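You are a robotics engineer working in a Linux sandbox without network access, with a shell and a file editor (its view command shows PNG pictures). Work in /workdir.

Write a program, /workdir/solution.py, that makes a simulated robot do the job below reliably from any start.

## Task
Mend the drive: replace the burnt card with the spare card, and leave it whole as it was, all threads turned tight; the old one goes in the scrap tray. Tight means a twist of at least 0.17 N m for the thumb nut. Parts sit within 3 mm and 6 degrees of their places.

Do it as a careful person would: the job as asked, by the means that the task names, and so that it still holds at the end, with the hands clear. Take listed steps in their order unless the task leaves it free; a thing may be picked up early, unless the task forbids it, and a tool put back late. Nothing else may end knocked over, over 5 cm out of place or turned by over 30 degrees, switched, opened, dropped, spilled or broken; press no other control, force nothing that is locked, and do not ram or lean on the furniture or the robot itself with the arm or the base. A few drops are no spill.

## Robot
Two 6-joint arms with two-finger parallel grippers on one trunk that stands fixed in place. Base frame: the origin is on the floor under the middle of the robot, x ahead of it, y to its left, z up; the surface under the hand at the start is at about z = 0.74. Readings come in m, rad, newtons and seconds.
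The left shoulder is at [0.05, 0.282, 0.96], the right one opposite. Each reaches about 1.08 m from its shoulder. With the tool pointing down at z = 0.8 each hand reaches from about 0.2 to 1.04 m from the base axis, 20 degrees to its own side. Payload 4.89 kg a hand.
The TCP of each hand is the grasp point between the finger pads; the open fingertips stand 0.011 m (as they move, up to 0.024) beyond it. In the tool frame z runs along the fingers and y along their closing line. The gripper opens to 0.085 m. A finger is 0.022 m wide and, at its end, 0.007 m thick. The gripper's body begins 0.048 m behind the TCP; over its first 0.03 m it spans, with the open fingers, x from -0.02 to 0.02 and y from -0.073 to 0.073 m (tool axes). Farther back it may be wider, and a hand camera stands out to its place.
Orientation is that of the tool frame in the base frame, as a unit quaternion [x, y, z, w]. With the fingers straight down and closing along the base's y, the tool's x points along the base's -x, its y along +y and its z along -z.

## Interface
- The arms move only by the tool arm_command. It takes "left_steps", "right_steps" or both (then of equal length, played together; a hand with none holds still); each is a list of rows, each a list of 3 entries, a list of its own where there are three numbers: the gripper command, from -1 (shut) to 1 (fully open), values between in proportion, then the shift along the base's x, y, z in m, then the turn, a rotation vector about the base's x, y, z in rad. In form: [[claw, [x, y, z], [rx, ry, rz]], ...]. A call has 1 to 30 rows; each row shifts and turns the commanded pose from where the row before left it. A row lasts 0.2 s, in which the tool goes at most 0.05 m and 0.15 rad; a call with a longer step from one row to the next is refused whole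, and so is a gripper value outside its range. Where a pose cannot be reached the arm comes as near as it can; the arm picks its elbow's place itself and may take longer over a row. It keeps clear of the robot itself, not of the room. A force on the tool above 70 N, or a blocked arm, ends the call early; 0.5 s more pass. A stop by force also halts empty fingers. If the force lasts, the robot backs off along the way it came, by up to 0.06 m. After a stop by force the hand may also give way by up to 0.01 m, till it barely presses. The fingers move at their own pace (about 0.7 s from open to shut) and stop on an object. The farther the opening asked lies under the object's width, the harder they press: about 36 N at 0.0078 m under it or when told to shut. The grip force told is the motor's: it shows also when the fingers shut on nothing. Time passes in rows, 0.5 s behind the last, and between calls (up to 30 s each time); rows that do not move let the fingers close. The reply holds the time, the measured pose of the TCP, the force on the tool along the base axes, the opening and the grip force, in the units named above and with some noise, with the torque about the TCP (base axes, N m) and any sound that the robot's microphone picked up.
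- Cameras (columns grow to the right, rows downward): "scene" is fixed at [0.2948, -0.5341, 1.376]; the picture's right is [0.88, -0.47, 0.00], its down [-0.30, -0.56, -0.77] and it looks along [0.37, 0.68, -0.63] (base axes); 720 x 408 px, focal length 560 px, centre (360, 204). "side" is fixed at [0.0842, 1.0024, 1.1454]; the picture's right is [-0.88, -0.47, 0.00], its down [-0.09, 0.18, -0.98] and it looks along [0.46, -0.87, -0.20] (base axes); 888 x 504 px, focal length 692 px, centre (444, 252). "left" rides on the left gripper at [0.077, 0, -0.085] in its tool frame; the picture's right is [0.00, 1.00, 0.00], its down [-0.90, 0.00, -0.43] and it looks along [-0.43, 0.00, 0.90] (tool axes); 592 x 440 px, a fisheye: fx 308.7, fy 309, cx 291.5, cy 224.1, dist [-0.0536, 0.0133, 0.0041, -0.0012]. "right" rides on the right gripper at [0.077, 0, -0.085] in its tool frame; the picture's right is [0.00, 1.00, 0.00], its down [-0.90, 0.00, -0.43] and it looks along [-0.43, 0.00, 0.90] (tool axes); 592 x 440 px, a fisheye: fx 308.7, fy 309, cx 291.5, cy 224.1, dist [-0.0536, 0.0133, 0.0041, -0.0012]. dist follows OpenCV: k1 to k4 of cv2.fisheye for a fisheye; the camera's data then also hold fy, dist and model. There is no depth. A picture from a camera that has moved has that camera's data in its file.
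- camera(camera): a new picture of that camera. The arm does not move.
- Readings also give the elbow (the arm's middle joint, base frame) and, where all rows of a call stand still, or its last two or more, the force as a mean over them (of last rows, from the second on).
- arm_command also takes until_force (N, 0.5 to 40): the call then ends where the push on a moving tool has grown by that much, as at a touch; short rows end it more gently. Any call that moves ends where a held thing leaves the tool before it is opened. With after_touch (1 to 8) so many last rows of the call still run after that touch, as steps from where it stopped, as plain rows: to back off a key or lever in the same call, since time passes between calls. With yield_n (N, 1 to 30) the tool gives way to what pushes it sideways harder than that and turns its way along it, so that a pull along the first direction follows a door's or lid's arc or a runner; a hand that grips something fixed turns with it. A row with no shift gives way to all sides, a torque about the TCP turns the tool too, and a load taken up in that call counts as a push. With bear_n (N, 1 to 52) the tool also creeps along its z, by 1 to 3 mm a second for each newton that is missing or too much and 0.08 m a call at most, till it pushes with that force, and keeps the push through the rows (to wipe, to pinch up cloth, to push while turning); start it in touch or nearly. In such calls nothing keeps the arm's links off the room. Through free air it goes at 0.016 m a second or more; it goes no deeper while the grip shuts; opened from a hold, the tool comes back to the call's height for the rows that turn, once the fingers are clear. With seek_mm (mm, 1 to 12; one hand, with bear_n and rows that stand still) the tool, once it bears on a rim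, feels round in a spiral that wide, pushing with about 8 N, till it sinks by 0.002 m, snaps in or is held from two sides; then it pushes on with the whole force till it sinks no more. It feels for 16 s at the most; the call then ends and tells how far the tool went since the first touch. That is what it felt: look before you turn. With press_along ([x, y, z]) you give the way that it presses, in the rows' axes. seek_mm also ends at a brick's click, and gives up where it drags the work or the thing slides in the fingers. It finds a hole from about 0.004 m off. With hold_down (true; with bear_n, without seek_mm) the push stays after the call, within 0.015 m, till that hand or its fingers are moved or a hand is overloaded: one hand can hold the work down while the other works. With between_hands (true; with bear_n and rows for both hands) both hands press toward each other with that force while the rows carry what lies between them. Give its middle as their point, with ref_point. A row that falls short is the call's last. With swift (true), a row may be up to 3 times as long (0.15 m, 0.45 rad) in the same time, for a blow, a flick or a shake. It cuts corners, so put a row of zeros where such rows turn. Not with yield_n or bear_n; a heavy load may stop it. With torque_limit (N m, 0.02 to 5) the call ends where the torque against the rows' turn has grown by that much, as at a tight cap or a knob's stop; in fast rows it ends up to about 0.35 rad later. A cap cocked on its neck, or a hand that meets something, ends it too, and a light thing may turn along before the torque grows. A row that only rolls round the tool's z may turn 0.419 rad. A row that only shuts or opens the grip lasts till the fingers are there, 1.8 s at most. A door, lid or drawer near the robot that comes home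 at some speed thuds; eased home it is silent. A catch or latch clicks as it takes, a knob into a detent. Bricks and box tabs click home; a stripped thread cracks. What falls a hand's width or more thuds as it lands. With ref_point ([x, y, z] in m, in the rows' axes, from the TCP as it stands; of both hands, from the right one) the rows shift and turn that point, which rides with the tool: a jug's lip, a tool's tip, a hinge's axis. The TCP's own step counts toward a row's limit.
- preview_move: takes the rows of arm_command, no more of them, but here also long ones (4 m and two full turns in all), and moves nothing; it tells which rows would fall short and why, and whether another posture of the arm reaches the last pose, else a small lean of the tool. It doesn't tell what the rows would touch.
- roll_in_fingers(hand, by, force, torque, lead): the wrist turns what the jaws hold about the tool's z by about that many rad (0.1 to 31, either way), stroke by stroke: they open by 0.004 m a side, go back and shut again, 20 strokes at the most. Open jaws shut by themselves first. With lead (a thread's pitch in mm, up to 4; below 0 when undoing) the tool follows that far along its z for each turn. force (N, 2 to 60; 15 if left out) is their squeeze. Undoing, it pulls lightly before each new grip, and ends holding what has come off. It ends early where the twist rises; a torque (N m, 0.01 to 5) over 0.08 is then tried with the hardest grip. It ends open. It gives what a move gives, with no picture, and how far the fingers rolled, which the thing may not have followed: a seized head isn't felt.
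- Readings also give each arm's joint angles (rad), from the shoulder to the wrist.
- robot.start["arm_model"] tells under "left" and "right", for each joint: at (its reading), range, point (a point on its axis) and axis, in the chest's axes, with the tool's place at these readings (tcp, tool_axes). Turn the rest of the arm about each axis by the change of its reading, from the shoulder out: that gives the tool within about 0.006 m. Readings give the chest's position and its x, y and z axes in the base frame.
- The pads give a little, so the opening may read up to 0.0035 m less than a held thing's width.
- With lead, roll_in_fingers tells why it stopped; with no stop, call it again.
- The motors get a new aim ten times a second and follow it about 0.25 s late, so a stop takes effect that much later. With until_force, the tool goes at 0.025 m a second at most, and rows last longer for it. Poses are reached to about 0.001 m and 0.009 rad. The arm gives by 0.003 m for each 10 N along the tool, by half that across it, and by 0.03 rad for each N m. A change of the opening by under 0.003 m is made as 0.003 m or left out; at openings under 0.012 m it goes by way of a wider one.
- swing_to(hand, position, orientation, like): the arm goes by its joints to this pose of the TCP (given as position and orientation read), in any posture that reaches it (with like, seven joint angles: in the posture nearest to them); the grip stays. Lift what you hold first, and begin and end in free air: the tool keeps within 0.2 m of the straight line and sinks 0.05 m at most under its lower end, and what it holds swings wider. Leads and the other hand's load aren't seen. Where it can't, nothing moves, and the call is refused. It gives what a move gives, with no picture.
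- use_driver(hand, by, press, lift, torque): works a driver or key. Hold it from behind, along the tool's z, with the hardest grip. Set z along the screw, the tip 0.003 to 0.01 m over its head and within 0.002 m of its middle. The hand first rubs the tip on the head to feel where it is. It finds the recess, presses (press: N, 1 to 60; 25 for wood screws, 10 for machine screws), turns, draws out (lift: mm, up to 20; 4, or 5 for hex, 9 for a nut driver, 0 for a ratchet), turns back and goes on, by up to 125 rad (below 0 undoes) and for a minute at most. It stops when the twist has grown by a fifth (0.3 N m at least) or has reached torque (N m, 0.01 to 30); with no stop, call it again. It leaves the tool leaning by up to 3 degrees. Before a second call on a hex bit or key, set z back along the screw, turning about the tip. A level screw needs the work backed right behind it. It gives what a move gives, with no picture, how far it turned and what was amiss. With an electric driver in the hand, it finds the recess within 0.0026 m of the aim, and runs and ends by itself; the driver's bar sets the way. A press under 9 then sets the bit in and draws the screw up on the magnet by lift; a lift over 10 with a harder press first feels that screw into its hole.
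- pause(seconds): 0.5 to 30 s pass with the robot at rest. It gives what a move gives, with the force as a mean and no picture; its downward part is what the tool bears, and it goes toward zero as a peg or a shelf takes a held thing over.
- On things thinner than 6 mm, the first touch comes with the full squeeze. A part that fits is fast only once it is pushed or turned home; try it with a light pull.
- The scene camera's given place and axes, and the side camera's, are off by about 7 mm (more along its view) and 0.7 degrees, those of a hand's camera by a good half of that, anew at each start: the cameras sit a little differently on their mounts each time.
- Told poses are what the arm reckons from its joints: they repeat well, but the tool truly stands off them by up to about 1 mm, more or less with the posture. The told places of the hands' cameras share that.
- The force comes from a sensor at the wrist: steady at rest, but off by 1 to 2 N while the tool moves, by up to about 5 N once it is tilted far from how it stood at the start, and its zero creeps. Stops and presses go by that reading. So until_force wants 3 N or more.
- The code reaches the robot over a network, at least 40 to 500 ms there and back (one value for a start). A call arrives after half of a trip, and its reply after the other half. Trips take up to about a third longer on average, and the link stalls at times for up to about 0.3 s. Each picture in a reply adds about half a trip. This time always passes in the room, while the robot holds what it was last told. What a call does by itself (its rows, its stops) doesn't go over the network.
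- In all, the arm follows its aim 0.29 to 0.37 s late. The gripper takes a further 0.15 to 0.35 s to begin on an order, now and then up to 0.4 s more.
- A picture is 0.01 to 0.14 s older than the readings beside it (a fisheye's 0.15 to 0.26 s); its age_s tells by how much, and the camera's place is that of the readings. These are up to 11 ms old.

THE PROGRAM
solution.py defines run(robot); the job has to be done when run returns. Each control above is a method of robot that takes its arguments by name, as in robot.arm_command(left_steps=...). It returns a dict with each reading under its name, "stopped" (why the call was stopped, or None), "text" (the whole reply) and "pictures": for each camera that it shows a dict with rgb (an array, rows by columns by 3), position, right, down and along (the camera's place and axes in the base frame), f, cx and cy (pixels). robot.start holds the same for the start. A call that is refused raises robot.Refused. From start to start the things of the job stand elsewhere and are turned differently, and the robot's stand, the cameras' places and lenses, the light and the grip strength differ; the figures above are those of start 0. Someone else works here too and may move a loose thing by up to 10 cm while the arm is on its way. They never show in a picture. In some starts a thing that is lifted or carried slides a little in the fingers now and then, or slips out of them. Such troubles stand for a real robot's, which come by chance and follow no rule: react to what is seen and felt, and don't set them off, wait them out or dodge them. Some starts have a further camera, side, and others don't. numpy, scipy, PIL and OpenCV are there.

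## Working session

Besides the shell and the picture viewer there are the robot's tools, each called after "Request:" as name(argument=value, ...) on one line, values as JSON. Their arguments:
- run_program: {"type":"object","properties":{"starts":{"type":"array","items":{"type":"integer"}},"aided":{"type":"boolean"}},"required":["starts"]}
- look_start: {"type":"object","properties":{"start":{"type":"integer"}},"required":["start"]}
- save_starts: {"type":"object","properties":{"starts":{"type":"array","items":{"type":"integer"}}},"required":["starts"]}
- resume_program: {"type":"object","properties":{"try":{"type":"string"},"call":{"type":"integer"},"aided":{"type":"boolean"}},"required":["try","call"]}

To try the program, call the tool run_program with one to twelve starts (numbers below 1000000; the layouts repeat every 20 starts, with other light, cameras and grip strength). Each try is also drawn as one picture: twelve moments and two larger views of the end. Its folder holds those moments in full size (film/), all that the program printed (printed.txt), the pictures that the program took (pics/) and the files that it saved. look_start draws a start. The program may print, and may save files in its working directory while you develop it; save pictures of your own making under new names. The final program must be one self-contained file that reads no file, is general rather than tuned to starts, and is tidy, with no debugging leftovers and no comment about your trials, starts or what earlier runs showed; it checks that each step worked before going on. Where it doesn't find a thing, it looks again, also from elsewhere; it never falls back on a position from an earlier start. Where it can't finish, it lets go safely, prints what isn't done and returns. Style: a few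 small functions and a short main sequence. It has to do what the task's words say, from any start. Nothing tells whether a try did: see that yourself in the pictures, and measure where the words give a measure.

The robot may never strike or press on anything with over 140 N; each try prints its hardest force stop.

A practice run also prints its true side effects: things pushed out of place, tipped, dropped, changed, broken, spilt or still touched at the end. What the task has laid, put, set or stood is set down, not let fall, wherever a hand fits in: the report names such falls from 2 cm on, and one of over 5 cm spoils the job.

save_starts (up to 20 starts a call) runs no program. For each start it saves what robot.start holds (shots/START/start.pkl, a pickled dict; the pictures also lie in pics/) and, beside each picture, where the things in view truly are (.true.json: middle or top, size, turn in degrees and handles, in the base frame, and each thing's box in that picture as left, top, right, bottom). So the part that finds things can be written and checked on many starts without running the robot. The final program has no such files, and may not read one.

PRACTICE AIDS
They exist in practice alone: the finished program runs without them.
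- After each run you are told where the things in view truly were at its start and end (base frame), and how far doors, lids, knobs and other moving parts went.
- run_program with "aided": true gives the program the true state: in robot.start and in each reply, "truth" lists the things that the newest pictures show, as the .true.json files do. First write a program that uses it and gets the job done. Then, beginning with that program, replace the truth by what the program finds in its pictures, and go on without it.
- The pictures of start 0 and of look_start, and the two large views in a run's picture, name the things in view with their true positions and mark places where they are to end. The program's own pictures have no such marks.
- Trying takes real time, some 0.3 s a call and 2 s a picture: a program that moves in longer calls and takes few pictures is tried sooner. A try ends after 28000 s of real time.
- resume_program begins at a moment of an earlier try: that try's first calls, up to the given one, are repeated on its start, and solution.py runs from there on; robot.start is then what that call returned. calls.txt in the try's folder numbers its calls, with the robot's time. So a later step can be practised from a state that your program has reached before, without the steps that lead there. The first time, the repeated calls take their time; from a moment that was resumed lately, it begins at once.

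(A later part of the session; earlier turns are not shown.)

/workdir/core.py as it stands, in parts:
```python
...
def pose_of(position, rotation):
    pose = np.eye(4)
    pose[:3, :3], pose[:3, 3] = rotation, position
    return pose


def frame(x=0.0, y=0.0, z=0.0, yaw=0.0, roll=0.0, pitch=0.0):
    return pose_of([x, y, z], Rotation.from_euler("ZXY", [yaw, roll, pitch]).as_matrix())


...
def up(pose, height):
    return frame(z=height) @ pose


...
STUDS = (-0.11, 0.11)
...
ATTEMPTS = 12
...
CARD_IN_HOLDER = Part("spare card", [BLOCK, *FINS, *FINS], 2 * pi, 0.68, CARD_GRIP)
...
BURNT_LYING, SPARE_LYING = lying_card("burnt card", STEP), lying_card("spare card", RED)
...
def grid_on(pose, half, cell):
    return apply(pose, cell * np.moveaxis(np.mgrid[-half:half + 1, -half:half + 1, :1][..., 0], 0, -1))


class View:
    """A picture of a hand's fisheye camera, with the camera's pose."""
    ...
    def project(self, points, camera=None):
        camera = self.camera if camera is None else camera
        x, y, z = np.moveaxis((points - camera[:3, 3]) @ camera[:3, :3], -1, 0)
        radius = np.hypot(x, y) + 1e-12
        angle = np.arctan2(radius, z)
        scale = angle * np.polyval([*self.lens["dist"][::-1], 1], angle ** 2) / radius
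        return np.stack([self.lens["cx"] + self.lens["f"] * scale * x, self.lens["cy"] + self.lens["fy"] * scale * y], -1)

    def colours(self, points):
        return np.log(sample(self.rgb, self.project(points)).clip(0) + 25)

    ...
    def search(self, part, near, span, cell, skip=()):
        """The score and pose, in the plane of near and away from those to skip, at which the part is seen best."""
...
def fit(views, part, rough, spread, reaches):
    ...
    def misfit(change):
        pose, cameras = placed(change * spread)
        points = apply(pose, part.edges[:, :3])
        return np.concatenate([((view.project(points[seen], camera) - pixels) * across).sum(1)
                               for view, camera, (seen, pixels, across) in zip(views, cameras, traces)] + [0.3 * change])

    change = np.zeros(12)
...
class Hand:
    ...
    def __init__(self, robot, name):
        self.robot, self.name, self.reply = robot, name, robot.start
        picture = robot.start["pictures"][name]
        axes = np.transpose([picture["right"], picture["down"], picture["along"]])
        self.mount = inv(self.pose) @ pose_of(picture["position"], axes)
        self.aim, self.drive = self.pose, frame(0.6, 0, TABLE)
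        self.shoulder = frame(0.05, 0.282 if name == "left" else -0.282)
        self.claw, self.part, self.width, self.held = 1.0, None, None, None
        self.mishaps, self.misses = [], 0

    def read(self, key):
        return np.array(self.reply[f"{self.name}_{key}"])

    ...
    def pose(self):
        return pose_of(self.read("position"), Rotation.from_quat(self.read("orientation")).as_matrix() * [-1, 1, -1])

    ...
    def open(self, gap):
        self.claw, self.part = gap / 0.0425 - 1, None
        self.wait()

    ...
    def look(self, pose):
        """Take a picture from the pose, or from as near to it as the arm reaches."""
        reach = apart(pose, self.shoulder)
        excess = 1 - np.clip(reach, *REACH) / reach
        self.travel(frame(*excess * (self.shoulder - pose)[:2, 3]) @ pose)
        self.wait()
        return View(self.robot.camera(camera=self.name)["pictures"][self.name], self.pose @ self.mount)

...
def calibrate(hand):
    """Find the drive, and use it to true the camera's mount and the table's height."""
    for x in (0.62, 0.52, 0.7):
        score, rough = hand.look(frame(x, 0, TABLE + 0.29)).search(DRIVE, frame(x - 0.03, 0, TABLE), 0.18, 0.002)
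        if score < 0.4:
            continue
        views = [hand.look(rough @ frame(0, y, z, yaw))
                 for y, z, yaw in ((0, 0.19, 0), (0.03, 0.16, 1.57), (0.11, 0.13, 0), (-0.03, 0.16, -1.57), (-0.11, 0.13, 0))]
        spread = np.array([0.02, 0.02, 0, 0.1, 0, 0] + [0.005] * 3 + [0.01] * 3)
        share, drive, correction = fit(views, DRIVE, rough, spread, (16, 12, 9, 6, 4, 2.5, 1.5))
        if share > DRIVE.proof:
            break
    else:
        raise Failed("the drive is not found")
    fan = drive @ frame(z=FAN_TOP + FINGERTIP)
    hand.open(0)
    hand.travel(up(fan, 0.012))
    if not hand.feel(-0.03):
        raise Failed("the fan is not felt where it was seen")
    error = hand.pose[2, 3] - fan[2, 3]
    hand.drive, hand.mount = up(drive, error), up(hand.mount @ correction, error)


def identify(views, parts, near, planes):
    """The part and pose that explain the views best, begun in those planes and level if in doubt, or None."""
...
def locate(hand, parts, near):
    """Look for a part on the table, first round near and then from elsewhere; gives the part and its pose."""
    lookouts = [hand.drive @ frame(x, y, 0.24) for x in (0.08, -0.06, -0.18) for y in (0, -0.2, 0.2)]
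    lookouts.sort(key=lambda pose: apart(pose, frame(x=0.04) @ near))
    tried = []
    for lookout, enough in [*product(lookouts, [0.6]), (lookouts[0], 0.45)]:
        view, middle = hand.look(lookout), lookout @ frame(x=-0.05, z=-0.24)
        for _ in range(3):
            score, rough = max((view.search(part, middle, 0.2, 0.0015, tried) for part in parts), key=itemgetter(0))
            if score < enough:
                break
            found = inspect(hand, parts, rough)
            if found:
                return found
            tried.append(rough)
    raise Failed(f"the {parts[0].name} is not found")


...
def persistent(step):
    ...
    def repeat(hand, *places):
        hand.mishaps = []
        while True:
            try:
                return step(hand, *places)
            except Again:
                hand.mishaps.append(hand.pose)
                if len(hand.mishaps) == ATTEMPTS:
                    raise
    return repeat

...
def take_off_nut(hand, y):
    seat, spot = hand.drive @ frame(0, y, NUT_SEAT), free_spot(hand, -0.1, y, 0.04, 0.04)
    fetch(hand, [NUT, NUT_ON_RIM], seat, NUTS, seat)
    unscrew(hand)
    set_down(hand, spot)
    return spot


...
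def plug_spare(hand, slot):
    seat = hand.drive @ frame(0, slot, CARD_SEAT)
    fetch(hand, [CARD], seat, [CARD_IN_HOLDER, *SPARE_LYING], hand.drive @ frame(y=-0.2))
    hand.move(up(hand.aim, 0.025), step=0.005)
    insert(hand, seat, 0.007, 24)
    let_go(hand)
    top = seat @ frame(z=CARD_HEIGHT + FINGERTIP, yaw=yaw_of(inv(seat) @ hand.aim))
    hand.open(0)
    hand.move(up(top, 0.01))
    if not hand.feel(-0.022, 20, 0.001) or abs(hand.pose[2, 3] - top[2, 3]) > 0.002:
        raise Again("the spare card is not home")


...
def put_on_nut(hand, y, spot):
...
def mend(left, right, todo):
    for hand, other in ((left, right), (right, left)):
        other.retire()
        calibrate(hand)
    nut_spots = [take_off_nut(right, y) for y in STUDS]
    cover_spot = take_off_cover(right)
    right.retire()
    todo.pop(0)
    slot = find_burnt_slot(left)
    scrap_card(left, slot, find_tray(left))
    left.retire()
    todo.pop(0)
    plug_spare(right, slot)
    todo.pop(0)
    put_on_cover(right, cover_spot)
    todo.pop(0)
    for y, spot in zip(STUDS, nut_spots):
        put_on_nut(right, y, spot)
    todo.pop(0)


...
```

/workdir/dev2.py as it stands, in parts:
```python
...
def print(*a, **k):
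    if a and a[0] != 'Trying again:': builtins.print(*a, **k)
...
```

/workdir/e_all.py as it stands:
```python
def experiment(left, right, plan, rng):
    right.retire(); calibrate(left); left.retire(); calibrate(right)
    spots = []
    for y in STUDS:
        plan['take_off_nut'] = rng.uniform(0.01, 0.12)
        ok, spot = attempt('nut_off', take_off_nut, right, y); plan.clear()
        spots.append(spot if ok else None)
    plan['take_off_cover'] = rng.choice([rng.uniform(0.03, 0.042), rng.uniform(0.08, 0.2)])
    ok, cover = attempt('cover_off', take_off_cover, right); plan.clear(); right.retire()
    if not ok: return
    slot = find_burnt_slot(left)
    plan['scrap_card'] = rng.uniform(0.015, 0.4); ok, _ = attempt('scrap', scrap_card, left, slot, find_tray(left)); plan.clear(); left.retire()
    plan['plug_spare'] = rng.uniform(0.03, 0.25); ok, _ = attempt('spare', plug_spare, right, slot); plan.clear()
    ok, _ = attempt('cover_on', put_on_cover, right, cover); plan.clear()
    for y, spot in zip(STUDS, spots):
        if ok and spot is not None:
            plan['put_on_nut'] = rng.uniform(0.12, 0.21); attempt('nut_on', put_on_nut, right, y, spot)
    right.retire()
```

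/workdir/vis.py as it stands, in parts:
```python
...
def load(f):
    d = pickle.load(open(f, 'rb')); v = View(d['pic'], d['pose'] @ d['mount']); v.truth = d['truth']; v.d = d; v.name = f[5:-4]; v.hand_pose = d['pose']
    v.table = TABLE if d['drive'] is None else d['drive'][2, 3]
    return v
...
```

View /workdir/runs/042_start144/film.png

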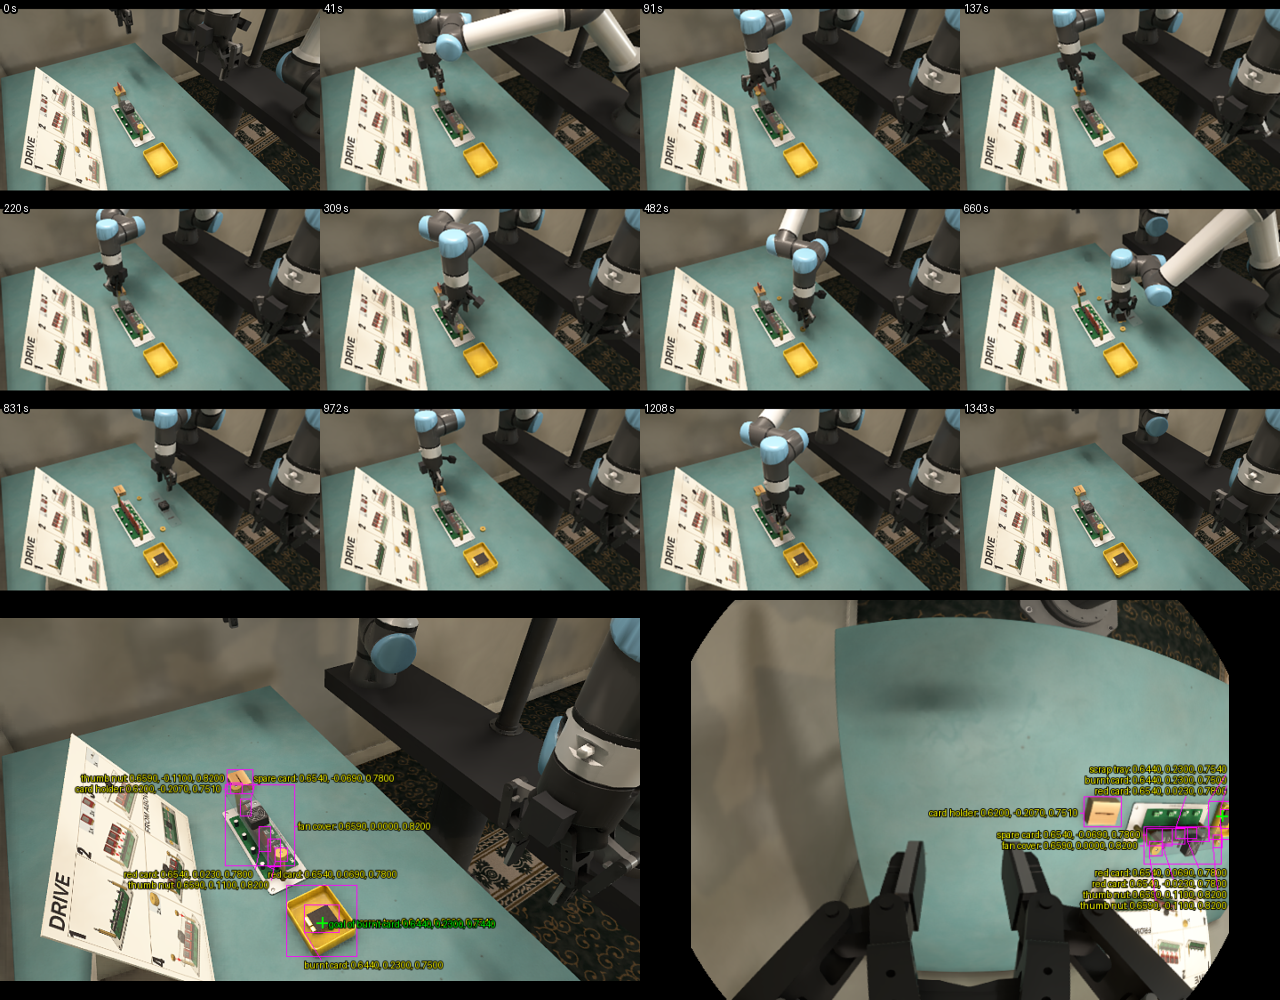

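```bash
cd /workdir && cat > seq.py <<'EOF'
import sys, glob, json, os, numpy as np
for d in sys.argv[1:]:
    calls = [l.split() for l in open(d + '/calls.txt')]
    times = [(int(c[0]), float(c[1])) for c in calls if c[3] == 'camera']
    fs = sorted(f for f in glob.glob(d + '/pics/*.json') if not os.path.basename(f).startswith('000') and 'true' not in f)
    out = []
    for f, (n, t) in zip(fs, times):
        j = json.load(open(f)); r = np.array(j['right']); yaw = np.arctan2(-r[0], r[1]); p = np.array(j['position'])
        tcp = p + [0.077 * np.cos(yaw), 0.077 * np.sin(yaw), -0.085]
        out.append((os.path.basename(f)[:5], t, tcp, yaw))
    s = []; i = 12
    while i < len(out):
        name, t, p, yaw = out[i]
        if abs(yaw + 1.1) < 0.05: s.append('%s INSPECT(%.2f,%.2f)@%d' % (name, p[0], p[1], t)); i += 3
        else: s.append('%s z%.2f' % (name, p[2] - 0.74)); i += 1
    print(d[-3:], len(out), ' | '.join(s)); print()
EOF
python seq.py runs/042_start124 $(for s in 112 113 114 115 116 117 118 121 122 123; do echo runs/032_start$s; done) $(for s in 126 130 144 149; do echo runs/042_start$s; done)
```

```text
124 47 080_r z0.25 | 086_r INSPECT(0.66,-0.11)@106 | 183_r z0.25 | 189_r INSPECT(0.66,0.11)@270 | 279_r z0.25 | 284_r INSPECT(0.66,0.00)@434 | 310_l z0.17 | 315_l z0.24 | 319_l INSPECT(0.64,0.23)@500 | 340_l z0.15 | 350_l z0.15 | 357_r z0.24 | 361_r INSPECT(0.62,-0.21)@578 | 393_r z0.24 | 397_r INSPECT(0.49,0.00)@663 | 421_r z0.24 | 425_r INSPECT(0.56,-0.11)@720 | 503_r z0.24 | 507_r INSPECT(0.56,0.11)@881

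112 62 080_r z0.25 | 086_r INSPECT(0.61,-0.06)@114 | 183_r z0.25 | 189_r INSPECT(0.61,0.16)@288 | 280_r z0.25 | 285_r INSPECT(0.61,0.05)@464 | 311_l z0.17 | 315_l z0.24 | 319_l INSPECT(0.59,0.28)@533 | 339_l z0.15 | 345_l z0.24 | 349_l INSPECT(0.55,-0.03)@587 | 369_l z0.15 | 379_l z0.15 | 386_r z0.24 | 390_r INSPECT(0.57,-0.17)@673 | 425_r z0.24 | 429_r INSPECT(0.44,0.05)@786 | 453_r z0.25 | 463_r z0.24 | 467_r INSPECT(0.41,-0.05)@875 | 494_r z0.24 | 498_r INSPECT(0.52,-0.06)@941 | 510_r z0.25 | 536_r z0.24 | 541_r INSPECT(0.41,-0.07)@1033 | 617_r z0.24 | 621_r INSPECT(0.51,0.16)@1205

113 49 080_r z0.25 | 086_r INSPECT(0.61,-0.06)@113 | 183_r z0.25 | 189_r INSPECT(0.61,0.16)@285 | 279_r z0.25 | 285_r INSPECT(0.61,0.05)@458 | 311_l z0.17 | 315_l z0.24 | 319_l z0.24 | 323_l z0.24 | 327_l INSPECT(0.70,-0.02)@536 | 348_l z0.15 | 357_l z0.15 | 365_r z0.24 | 369_r INSPECT(0.58,-0.14)@618 | 400_r z0.24 | 404_r INSPECT(0.44,0.05)@706 | 428_r z0.24 | 432_r INSPECT(0.51,-0.06)@767 | 510_r z0.24 | 514_r INSPECT(0.51,0.16)@941

114 52 080_r z0.25 | 086_r INSPECT(0.61,-0.11)@113 | 183_r z0.25 | 189_r INSPECT(0.61,0.11)@282 | 279_r z0.25 | 284_r INSPECT(0.61,0.00)@452 | 310_l z0.17 | 314_l z0.24 | 319_l INSPECT(0.63,0.20)@520 | 340_l z0.15 | 350_l z0.15 | 357_r z0.24 | 361_r INSPECT(0.61,-0.19)@604 | 393_r z0.24 | 397_r INSPECT(0.44,0.00)@690 | 420_r z0.25 | 431_r z0.24 | 435_r INSPECT(0.41,-0.10)@776 | 461_r z0.24 | 465_r INSPECT(0.51,-0.11)@840 | 543_r z0.24 | 547_r INSPECT(0.51,0.11)@1010

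115 51 080_r z0.25 | 086_r INSPECT(0.61,-0.21)@101 | 183_r z0.25 | 189_r INSPECT(0.61,0.01)@255 | 279_r z0.25 | 284_r INSPECT(0.61,-0.10)@413 | 310_l z0.17 | 314_l z0.24 | 319_l INSPECT(0.59,0.13)@475 | 340_l z0.15 | 350_l z0.15 | 357_r z0.24 | 361_r INSPECT(0.65,-0.34)@550 | 393_r z0.24 | 397_r INSPECT(0.44,-0.10)@629 | 421_r z0.24 | 425_r INSPECT(0.51,-0.21)@684 | 444_r z0.24 | 448_r INSPECT(0.51,-0.20)@725 | 526_r z0.24 | 530_r INSPECT(0.51,0.01)@881

116 51 080_r z0.25 | 086_r INSPECT(0.61,-0.16)@101 | 184_r z0.25 | 190_r INSPECT(0.61,0.06)@257 | 280_r z0.25 | 285_r INSPECT(0.61,-0.05)@413 | 311_l z0.17 | 315_l z0.24 | 320_l INSPECT(0.58,0.15)@475 | 341_l z0.15 | 351_l z0.15 | 358_r z0.24 | 362_r INSPECT(0.71,-0.12)@550 | 394_r z0.24 | 398_r INSPECT(0.44,-0.05)@630 | 417_r z0.24 | 421_r INSPECT(0.40,0.03)@675 | 447_r z0.24 | 452_r INSPECT(0.51,-0.16)@734 | 529_r z0.24 | 533_r INSPECT(0.51,0.06)@892

117 59 080_r z0.25 | 086_r INSPECT(0.61,-0.06)@111 | 184_r z0.25 | 189_r INSPECT(0.61,0.16)@281 | 280_r z0.25 | 285_r INSPECT(0.61,0.05)@448 | 311_l z0.17 | 315_l z0.24 | 319_l INSPECT(0.61,0.25)@514 | 341_l z0.15 | 350_l z0.15 | 358_r z0.24 | 362_r INSPECT(0.71,-0.10)@594 | 375_r INSPECT(0.71,-0.14)@640 | 388_r INSPECT(0.71,-0.16)@687 | 401_r z0.24 | 405_r INSPECT(0.45,-0.03)@741 | 436_r z0.24 | 440_r z0.24 | 444_r z0.24 | 448_r INSPECT(0.39,0.05)@838 | 472_r z0.24 | 476_r INSPECT(0.52,-0.07)@896 | 553_r z0.24 | 557_r INSPECT(0.51,0.16)@1055

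118 52 080_r z0.25 | 086_r INSPECT(0.66,-0.11)@104 | 183_r z0.25 | 189_r INSPECT(0.66,0.11)@260 | 279_r z0.25 | 284_r INSPECT(0.66,-0.00)@418 | 310_l z0.17 | 314_l z0.24 | 318_l INSPECT(0.64,0.23)@480 | 340_l z0.15 | 349_l z0.15 | 357_r z0.24 | 361_r z0.24 | 365_r INSPECT(0.56,-0.19)@564 | 397_r z0.24 | 401_r INSPECT(0.49,-0.00)@645 | 425_r z0.24 | 429_r INSPECT(0.56,-0.11)@699 | 448_r z0.24 | 452_r INSPECT(0.56,-0.11)@738 | 530_r z0.24 | 534_r INSPECT(0.56,0.11)@896

121 56 080_r z0.25 | 086_r INSPECT(0.61,-0.01)@101 | 183_r z0.25 | 189_r INSPECT(0.61,0.21)@255 | 279_r z0.25 | 284_r INSPECT(0.61,0.10)@410 | 310_l z0.17 | 314_l z0.24 | 319_l INSPECT(0.65,0.29)@470 | 339_l z0.15 | 344_l z0.24 | 348_l INSPECT(0.52,0.12)@518 | 368_l z0.15 | 377_l z0.15 | 385_r z0.24 | 389_r INSPECT(0.59,0.03)@593 | 402_r z0.24 | 406_r INSPECT(0.50,-0.08)@646 | 437_r z0.24 | 441_r INSPECT(0.44,0.10)@724 | 465_r z0.24 | 469_r INSPECT(0.51,-0.00)@778 | 547_r z0.24 | 551_r INSPECT(0.51,0.21)@940

122 66 081_r z0.25 | 087_r INSPECT(0.71,-0.11)@116 | 184_r z0.25 | 190_r INSPECT(0.71,0.11)@290 | 280_r z0.25 | 286_r INSPECT(0.71,0.00)@466 | 312_l z0.17 | 316_l z0.24 | 320_l INSPECT(0.69,0.23)@536 | 342_l z0.15 | 351_l z0.15 | 359_r z0.24 | 363_r INSPECT(0.81,-0.22)@619 | 376_r INSPECT(0.81,-0.14)@667 | 389_r INSPECT(0.69,-0.07)@715 | 402_r z0.24 | 406_r INSPECT(0.61,-0.14)@772 | 440_r z0.24 | 444_r INSPECT(0.54,-0.00)@868 | 470_r z0.24 | 474_r INSPECT(0.61,-0.07)@931 | 493_r z0.24 | 497_r INSPECT(0.59,-0.07)@973 | 510_r z0.25 | 546_r z0.24 | 550_r INSPECT(0.51,-0.07)@1091 | 627_r z0.24 | 631_r INSPECT(0.61,0.11)@1265

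123 54 080_r z0.25 | 086_r INSPECT(0.66,-0.06)@114 | 183_r z0.25 | 189_r INSPECT(0.66,0.16)@285 | 279_r z0.25 | 284_r INSPECT(0.66,0.05)@458 | 310_l z0.17 | 314_l z0.24 | 318_l INSPECT(0.68,0.25)@523 | 340_l z0.15 | 349_l z0.15 | 357_r z0.24 | 361_r INSPECT(0.76,-0.19)@608 | 374_r INSPECT(0.76,-0.14)@655 | 387_r z0.24 | 391_r INSPECT(0.55,-0.10)@710 | 425_r z0.24 | 429_r INSPECT(0.49,0.05)@816 | 456_r z0.24 | 460_r INSPECT(0.56,-0.03)@878 | 537_r z0.24 | 541_r INSPECT(0.56,0.16)@1052

126 51 080_r z0.25 | 086_r INSPECT(0.61,-0.11)@99 | 184_r z0.25 | 190_r INSPECT(0.61,0.11)@254 | 280_r z0.25 | 285_r INSPECT(0.61,-0.00)@407 | 311_l z0.17 | 315_l z0.24 | 319_l INSPECT(0.59,0.23)@469 | 341_l z0.15 | 350_l z0.15 | 358_r z0.24 | 362_r INSPECT(0.71,-0.18)@543 | 396_r z0.24 | 400_r INSPECT(0.44,-0.00)@633 | 425_r z0.24 | 429_r INSPECT(0.51,-0.11)@688 | 448_r z0.24 | 452_r INSPECT(0.47,-0.20)@727 | 530_r z0.24 | 534_r INSPECT(0.51,0.11)@882

130 57 080_r z0.25 | 086_r INSPECT(0.61,-0.16)@107 | 183_r z0.25 | 189_r INSPECT(0.61,0.06)@270 | 279_r z0.25 | 284_r INSPECT(0.61,-0.05)@434 | 310_l z0.17 | 314_l z0.24 | 318_l INSPECT(0.65,0.14)@501 | 340_l z0.15 | 349_l z0.15 | 357_r z0.24 | 361_r INSPECT(0.71,-0.33)@582 | 374_r INSPECT(0.71,-0.25)@628 | 387_r INSPECT(0.59,-0.12)@673 | 400_r z0.24 | 404_r INSPECT(0.46,-0.27)@727 | 435_r z0.24 | 439_r INSPECT(0.44,-0.05)@808 | 463_r z0.24 | 467_r INSPECT(0.51,-0.16)@864 | 544_r z0.24 | 548_r INSPECT(0.51,0.06)@1019

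144 60 081_r z0.25 | 087_r INSPECT(0.66,-0.11)@125 | 184_r z0.25 | 190_r INSPECT(0.66,0.11)@310 | 280_r z0.25 | 285_r INSPECT(0.66,0.00)@494 | 311_l z0.17 | 315_l z0.24 | 320_l INSPECT(0.64,0.23)@567 | 340_l z0.15 | 345_l z0.24 | 350_l INSPECT(0.53,0.05)@626 | 369_l z0.15 | 378_l z0.15 | 386_r z0.24 | 390_r INSPECT(0.62,-0.21)@716 | 424_r z0.24 | 428_r INSPECT(0.49,-0.00)@820 | 447_r z0.24 | 451_r INSPECT(0.49,-0.00)@871 | 476_r z0.24 | 480_r INSPECT(0.56,-0.11)@935 | 559_r z0.24 | 563_r INSPECT(0.56,0.11)@1121 | 582_r z0.24 | 586_r INSPECT(0.50,0.06)@1167

149 52 080_r z0.25 | 086_r INSPECT(0.56,-0.16)@103 | 183_r z0.25 | 189_r INSPECT(0.56,0.06)@262 | 279_r z0.25 | 284_r INSPECT(0.56,-0.05)@421 | 310_l z0.17 | 315_l z0.24 | 319_l INSPECT(0.55,0.18)@484 | 340_l z0.15 | 350_l z0.15 | 357_r z0.24 | 361_r INSPECT(0.54,-0.12)@561 | 375_r z0.24 | 379_r INSPECT(0.43,-0.17)@614 | 410_r z0.24 | 414_r INSPECT(0.37,-0.05)@693 | 440_r z0.24 | 444_r INSPECT(0.46,0.06)@751 | 523_r z0.24 | 527_r z0.24 | 531_r INSPECT(0.46,-0.10)@919
```

```bash
cd /workdir && cat > x1.py <<'EOF'
import sys, json, glob, cv2, numpy as np
from core import *
import core
def view(d, n):
    f = glob.glob(f'{d}/pics/{n:03d}_right.json')[0]; j = json.load(open(f)); j['rgb'] = cv2.imread(f[:-4] + 'png')[..., ::-1]
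    return View(j, pose_of(j['position'], np.transpose([j['right'], j['down'], j['along']])))
parts = [CARD_IN_HOLDER, *SPARE_LYING]
for d, n, drive in (('runs/032_start117', 358, (0.609, 0.05)), ('runs/032_start122', 359, (0.709, 0)), ('runs/042_start130', 357, (0.609, -0.05)), ('runs/032_start123', 357, (0.659, 0.05)), ('runs/032_start121', 385, (0.609, 0.1)), ('runs/042_start149', 357, (0.559, -0.05))):
    v = view(d, n); mid = frame(drive[0] + 0.03, drive[1] - 0.2, 0.74)
    print(d, [(round(float(s), 2), np.round(p[:2, 3], 3).tolist()) for s, p in (v.search(p, mid, 0.2, 0.0015) for p in parts)])
ims = [cv2.imread(f) for f in ('runs/032_start117/pics/358_right.png', 'runs/032_start122/pics/359_right.png', 'runs/042_start130/pics/357_right.png', 'runs/042_start149/pics/357_right.png')]
cv2.imwrite('m.png', np.vstack([np.hstack(ims[:2]), np.hstack(ims[2:])]))
EOF
python x1.py
```

```text
runs/032_start117 [(0.71, [0.806, -0.105]), (0.55, [0.804, -0.153]), (0.55, [0.819, -0.155])]
runs/032_start122 [(0.72, [0.848, -0.228]), (0.58, [0.852, -0.224]), (0.55, [0.858, -0.217])]
runs/042_start130 [(0.71, [0.832, -0.328]), (0.48, [0.836, -0.34]), (0.47, [0.584, -0.167])]
runs/032_start123 [(0.77, [0.846, -0.188]), (0.58, [0.851, -0.131]), (0.52, [0.857, -0.131])]
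runs/032_start121 [(0.66, [0.591, 0.03]), (0.46, [0.621, -0.013]), (0.49, [0.585, -0.012])]
runs/042_start149 [(0.61, [0.546, -0.124]), (0.44, [0.574, -0.167]), (0.49, [0.541, -0.164])]
```

View /workdir/m.png

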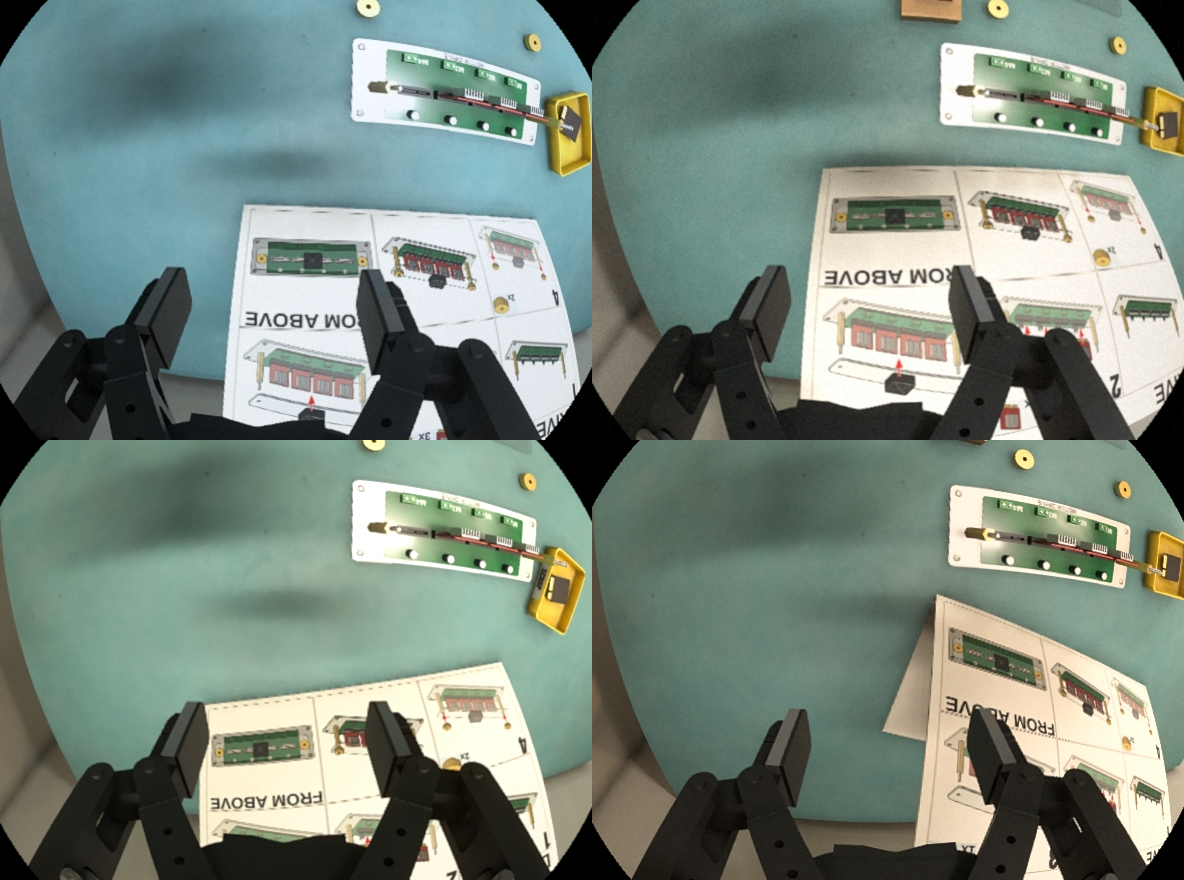

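```bash
cd /workdir && python - <<'EOF'
s = open('core.py').read()
def rep(a, b):
    global s
    assert s.count(a) == 1, (s.count(a), a)
    s = s.replace(a, b)
rep("        self.mishaps, self.misses = [], 0\n", "        self.parked, self.mishaps, self.misses = [], [], 0\n")
rep('''    """Look for a part on the table, first round near and then from elsewhere; gives the part and its pose."""''',
    '''    """Look for a part, first round near and then from elsewhere, passing over the parked nuts; gives it and its pose."""''')
rep("    tried = []\n", "    tried = list(hand.parked)\n")
rep("[CARD_IN_HOLDER, *SPARE_LYING], hand.drive @ frame(y=-0.2))", "[CARD_IN_HOLDER, *SPARE_LYING], hand.drive @ frame(-0.1, -0.2))")
rep("""    nut_spots = [take_off_nut(right, y) for y in STUDS]
""", """    for y in STUDS:
        right.parked.append(take_off_nut(right, y))
""")
rep("""    for y, spot in zip(STUDS, nut_spots):
        put_on_nut(right, y, spot)
""", """    for y in STUDS:
        put_on_nut(right, y, right.parked.pop(0))
""")
rep("""            except Again:
                hand.mishaps.append(hand.pose)
                if len(hand.mishaps) == ATTEMPTS:
                    raise
""", """            except Again as reason:
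                hand.mishaps.append(hand.pose)
                if len(hand.mishaps) == ATTEMPTS:
                    raise
                print(f"Trying again: {reason}.")
""")
open('core.py', 'w').write(s)
EOF
awk 'length > 120 {print FNR": "$0}' core.py
cat > x2.py <<'EOF'
exec(open('x1.py').read().split('parts =')[0])
parts = [CARD_IN_HOLDER, *SPARE_LYING]
shares = []
_fit = core.fit
def fit2(v, p, *a):
    r = _fit(v, p, *a); shares.append((parts.index(p), r[0])); return r
core.fit = fit2
for d, n, xy in (('runs/032_start117', 362, (0.806, -0.105)), ('runs/032_start122', 363, (0.848, -0.228)), ('runs/042_start130', 361, (0.832, -0.328)), ('runs/032_start123', 361, (0.846, -0.188)), ('runs/032_start121', 389, (0.591, 0.03)), ('runs/042_start149', 361, (0.546, -0.124))):
    ns = sorted(int(f.split('/')[-1][:3]) for f in glob.glob(d + '/pics/*_right.json')); ns = [k for k in ns if k >= n][:3]
    views = [view(d, k) for k in ns]; near = frame(*xy, 0.74); shares.clear()
    slopes = [near @ frame(0, 0, 0.005, yaw, 0.4) @ frame(yaw=-yaw) for yaw in np.arange(6) * pi / 3]
    identify(views, parts, near, [near] * 3); identify(views, parts, near, slopes + [up(near, 0.01), up(near, 0.02)])
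    print(d, [round(max(s for k, s in shares if k == i), 2) for i in range(3)], flush=True)
EOF
python x2.py
```

```text
180:         return np.stack([self.lens["cx"] + self.lens["f"] * scale * x, self.lens["cy"] + self.lens["fy"] * scale * y], -1)
192:             plan = cv2.GaussianBlur(self.colours(grid_on(near @ frame(z=z), int(span / cell) + margin, cell)), (0, 0), 0.8)
200:             scores += np.array([cv2.filter2D(grain.real, -1, k.real) + cv2.filter2D(grain.imag, -1, k.imag) for k in kernels])
253:                                for view, camera, (seen, pixels, across) in zip(views, cameras, traces)] + [0.3 * change])
302:             if self.part and (self.read("finger_gap") < self.width - 0.005 or "left the tool" in str(self.reply["stopped"])):
381:                  for y, z, yaw in ((0, 0.19, 0), (0.03, 0.16, 1.57), (0.11, 0.13, 0), (-0.03, 0.16, -1.57), (-0.11, 0.13, 0))]
417:     return identify(views, parts, near, [near] * 3) or identify(views, parts, near, slopes + [up(near, 0.01), up(near, 0.02)])
421:     """Look for a part, first round near and then from elsewhere, passing over the parked nuts; gives it and its pose."""
531:     """Set the held part down with the hand square to the spot; an upright card is leant over, so that it comes to lie."""
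runs/032_start117 [np.float64(0.38), np.float64(0.26), np.float64(0.23)]
runs/032_start122 [np.float64(0.38), np.float64(0.27), np.float64(0.23)]
runs/042_start130 [np.float64(0.34), np.float64(0.27), np.float64(0.24)]
runs/032_start123 [np.float64(0.37), np.float64(0.27), np.float64(0.27)]
runs/032_start121 [np.float64(0.36), np.float64(0.3), np.float64(0.22)]
runs/042_start149 [np.float64(0.38), np.float64(0.28), np.float64(0.24)]
```

```bash
cd /workdir && python - <<'EOF'
s = open('core.py').read()
def rep(a, b):
    global s
    assert s.count(a) == 1, (s.count(a), a)
    s = s.replace(a, b)
rep('''        return np.stack([self.lens["cx"] + self.lens["f"] * scale * x, self.lens["cy"] + self.lens["fy"] * scale * y], -1)
''', '''        return np.stack([self.lens["cx"] + self.lens["f"] * scale * x,
                         self.lens["cy"] + self.lens["fy"] * scale * y], -1)
''')
rep('''            plan = cv2.GaussianBlur(self.colours(grid_on(near @ frame(z=z), int(span / cell) + margin, cell)), (0, 0), 0.8)
''', '''            grid = grid_on(near @ frame(z=z), int(span / cell) + margin, cell)
            plan = cv2.GaussianBlur(self.colours(grid), (0, 0), 0.8)
''')
rep('''            scores += np.array([cv2.filter2D(grain.real, -1, k.real) + cv2.filter2D(grain.imag, -1, k.imag) for k in kernels])
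''', '''            scores += np.array([cv2.filter2D(grain.real, -1, kernel.real) + cv2.filter2D(grain.imag, -1, kernel.imag)
                                for kernel in kernels])
''')
rep('''        return np.concatenate([((view.project(points[seen], camera) - pixels) * across).sum(1)
                               for view, camera, (seen, pixels, across) in zip(views, cameras, traces)] + [0.3 * change])
''', '''        errors = [((view.project(points[seen], camera) - pixels) * across).sum(1)
                  for view, camera, (seen, pixels, across) in zip(views, cameras, traces)]
        return np.concatenate([*errors, 0.3 * change])
''')
rep('''            if self.part and (self.read("finger_gap") < self.width - 0.005 or "left the tool" in str(self.reply["stopped"])):
''', '''            lost = "left the tool" in str(self.reply["stopped"])
            if self.part and (lost or self.read("finger_gap") < self.width - 0.005):
''')
rep('''        views = [hand.look(rough @ frame(0, y, z, yaw))
                 for y, z, yaw in ((0, 0.19, 0), (0.03, 0.16, 1.57), (0.11, 0.13, 0), (-0.03, 0.16, -1.57), (-0.11, 0.13, 0))]
''', '''        sights = (0, 0.19, 0), (0.03, 0.16, 1.57), (0.11, 0.13, 0), (-0.03, 0.16, -1.57), (-0.11, 0.13, 0)
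        views = [hand.look(rough @ frame(0, y, z, yaw)) for y, z, yaw in sights]
''')
rep('''    return identify(views, parts, near, [near] * 3) or identify(views, parts, near, slopes + [up(near, 0.01), up(near, 0.02)])
''', '''    raised = [up(near, 0.01), up(near, 0.02)]
    return identify(views, parts, near, [near] * 3) or identify(views, parts, near, slopes + raised)
''')
rep('''    """Look for a part, first round near and then from elsewhere, passing over the parked nuts; gives it and its pose."""''',
    '''    """Look for a part and its pose, first round near and then from elsewhere; parked nuts are passed over."""''')
rep('''    """Set the held part down with the hand square to the spot; an upright card is leant over, so that it comes to lie."""''',
    '''    """Set the held part down with the hand square to the spot; an upright card is leant over, so that it lies."""''')
open('core.py', 'w').write(s)
EOF
awk 'length > 120' core.py | wc -l; python x1.py | head -3; timeout 100 python x2.py | head -1; cp core.py solution.py; cp core.py core_v4.py; python -c "import solution"
```

```text
0
runs/032_start117 [(0.71, [0.806, -0.105]), (0.55, [0.804, -0.153]), (0.55, [0.819, -0.155])]
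runs/032_start122 [(0.72, [0.848, -0.228]), (0.58, [0.852, -0.224]), (0.55, [0.858, -0.217])]
runs/042_start130 [(0.71, [0.832, -0.328]), (0.48, [0.836, -0.34]), (0.47, [0.584, -0.167])]
runs/032_start117 [np.float64(0.38), np.float64(0.26), np.float64(0.23)]
Traceback (most recent call last):
  File "/workdir/x2.py", line 13, in <module>
    print(d, [round(max(s for k, s in shares if k == i), 2) for i in range(3)], flush=True)
    ~~~~~^^^^^^^^^^^^^^^^^^^^^^^^^^^^^^^^^^^^^^^^^^^^^^^^^^^^^^^^^^^^^^^^^^^^^^^^^^^^^^^^^^
BrokenPipeError: [Errno 32] Broken pipe
Exception ignored on flushing sys.stdout:
BrokenPipeError: [Errno 32] Broken pipe
```

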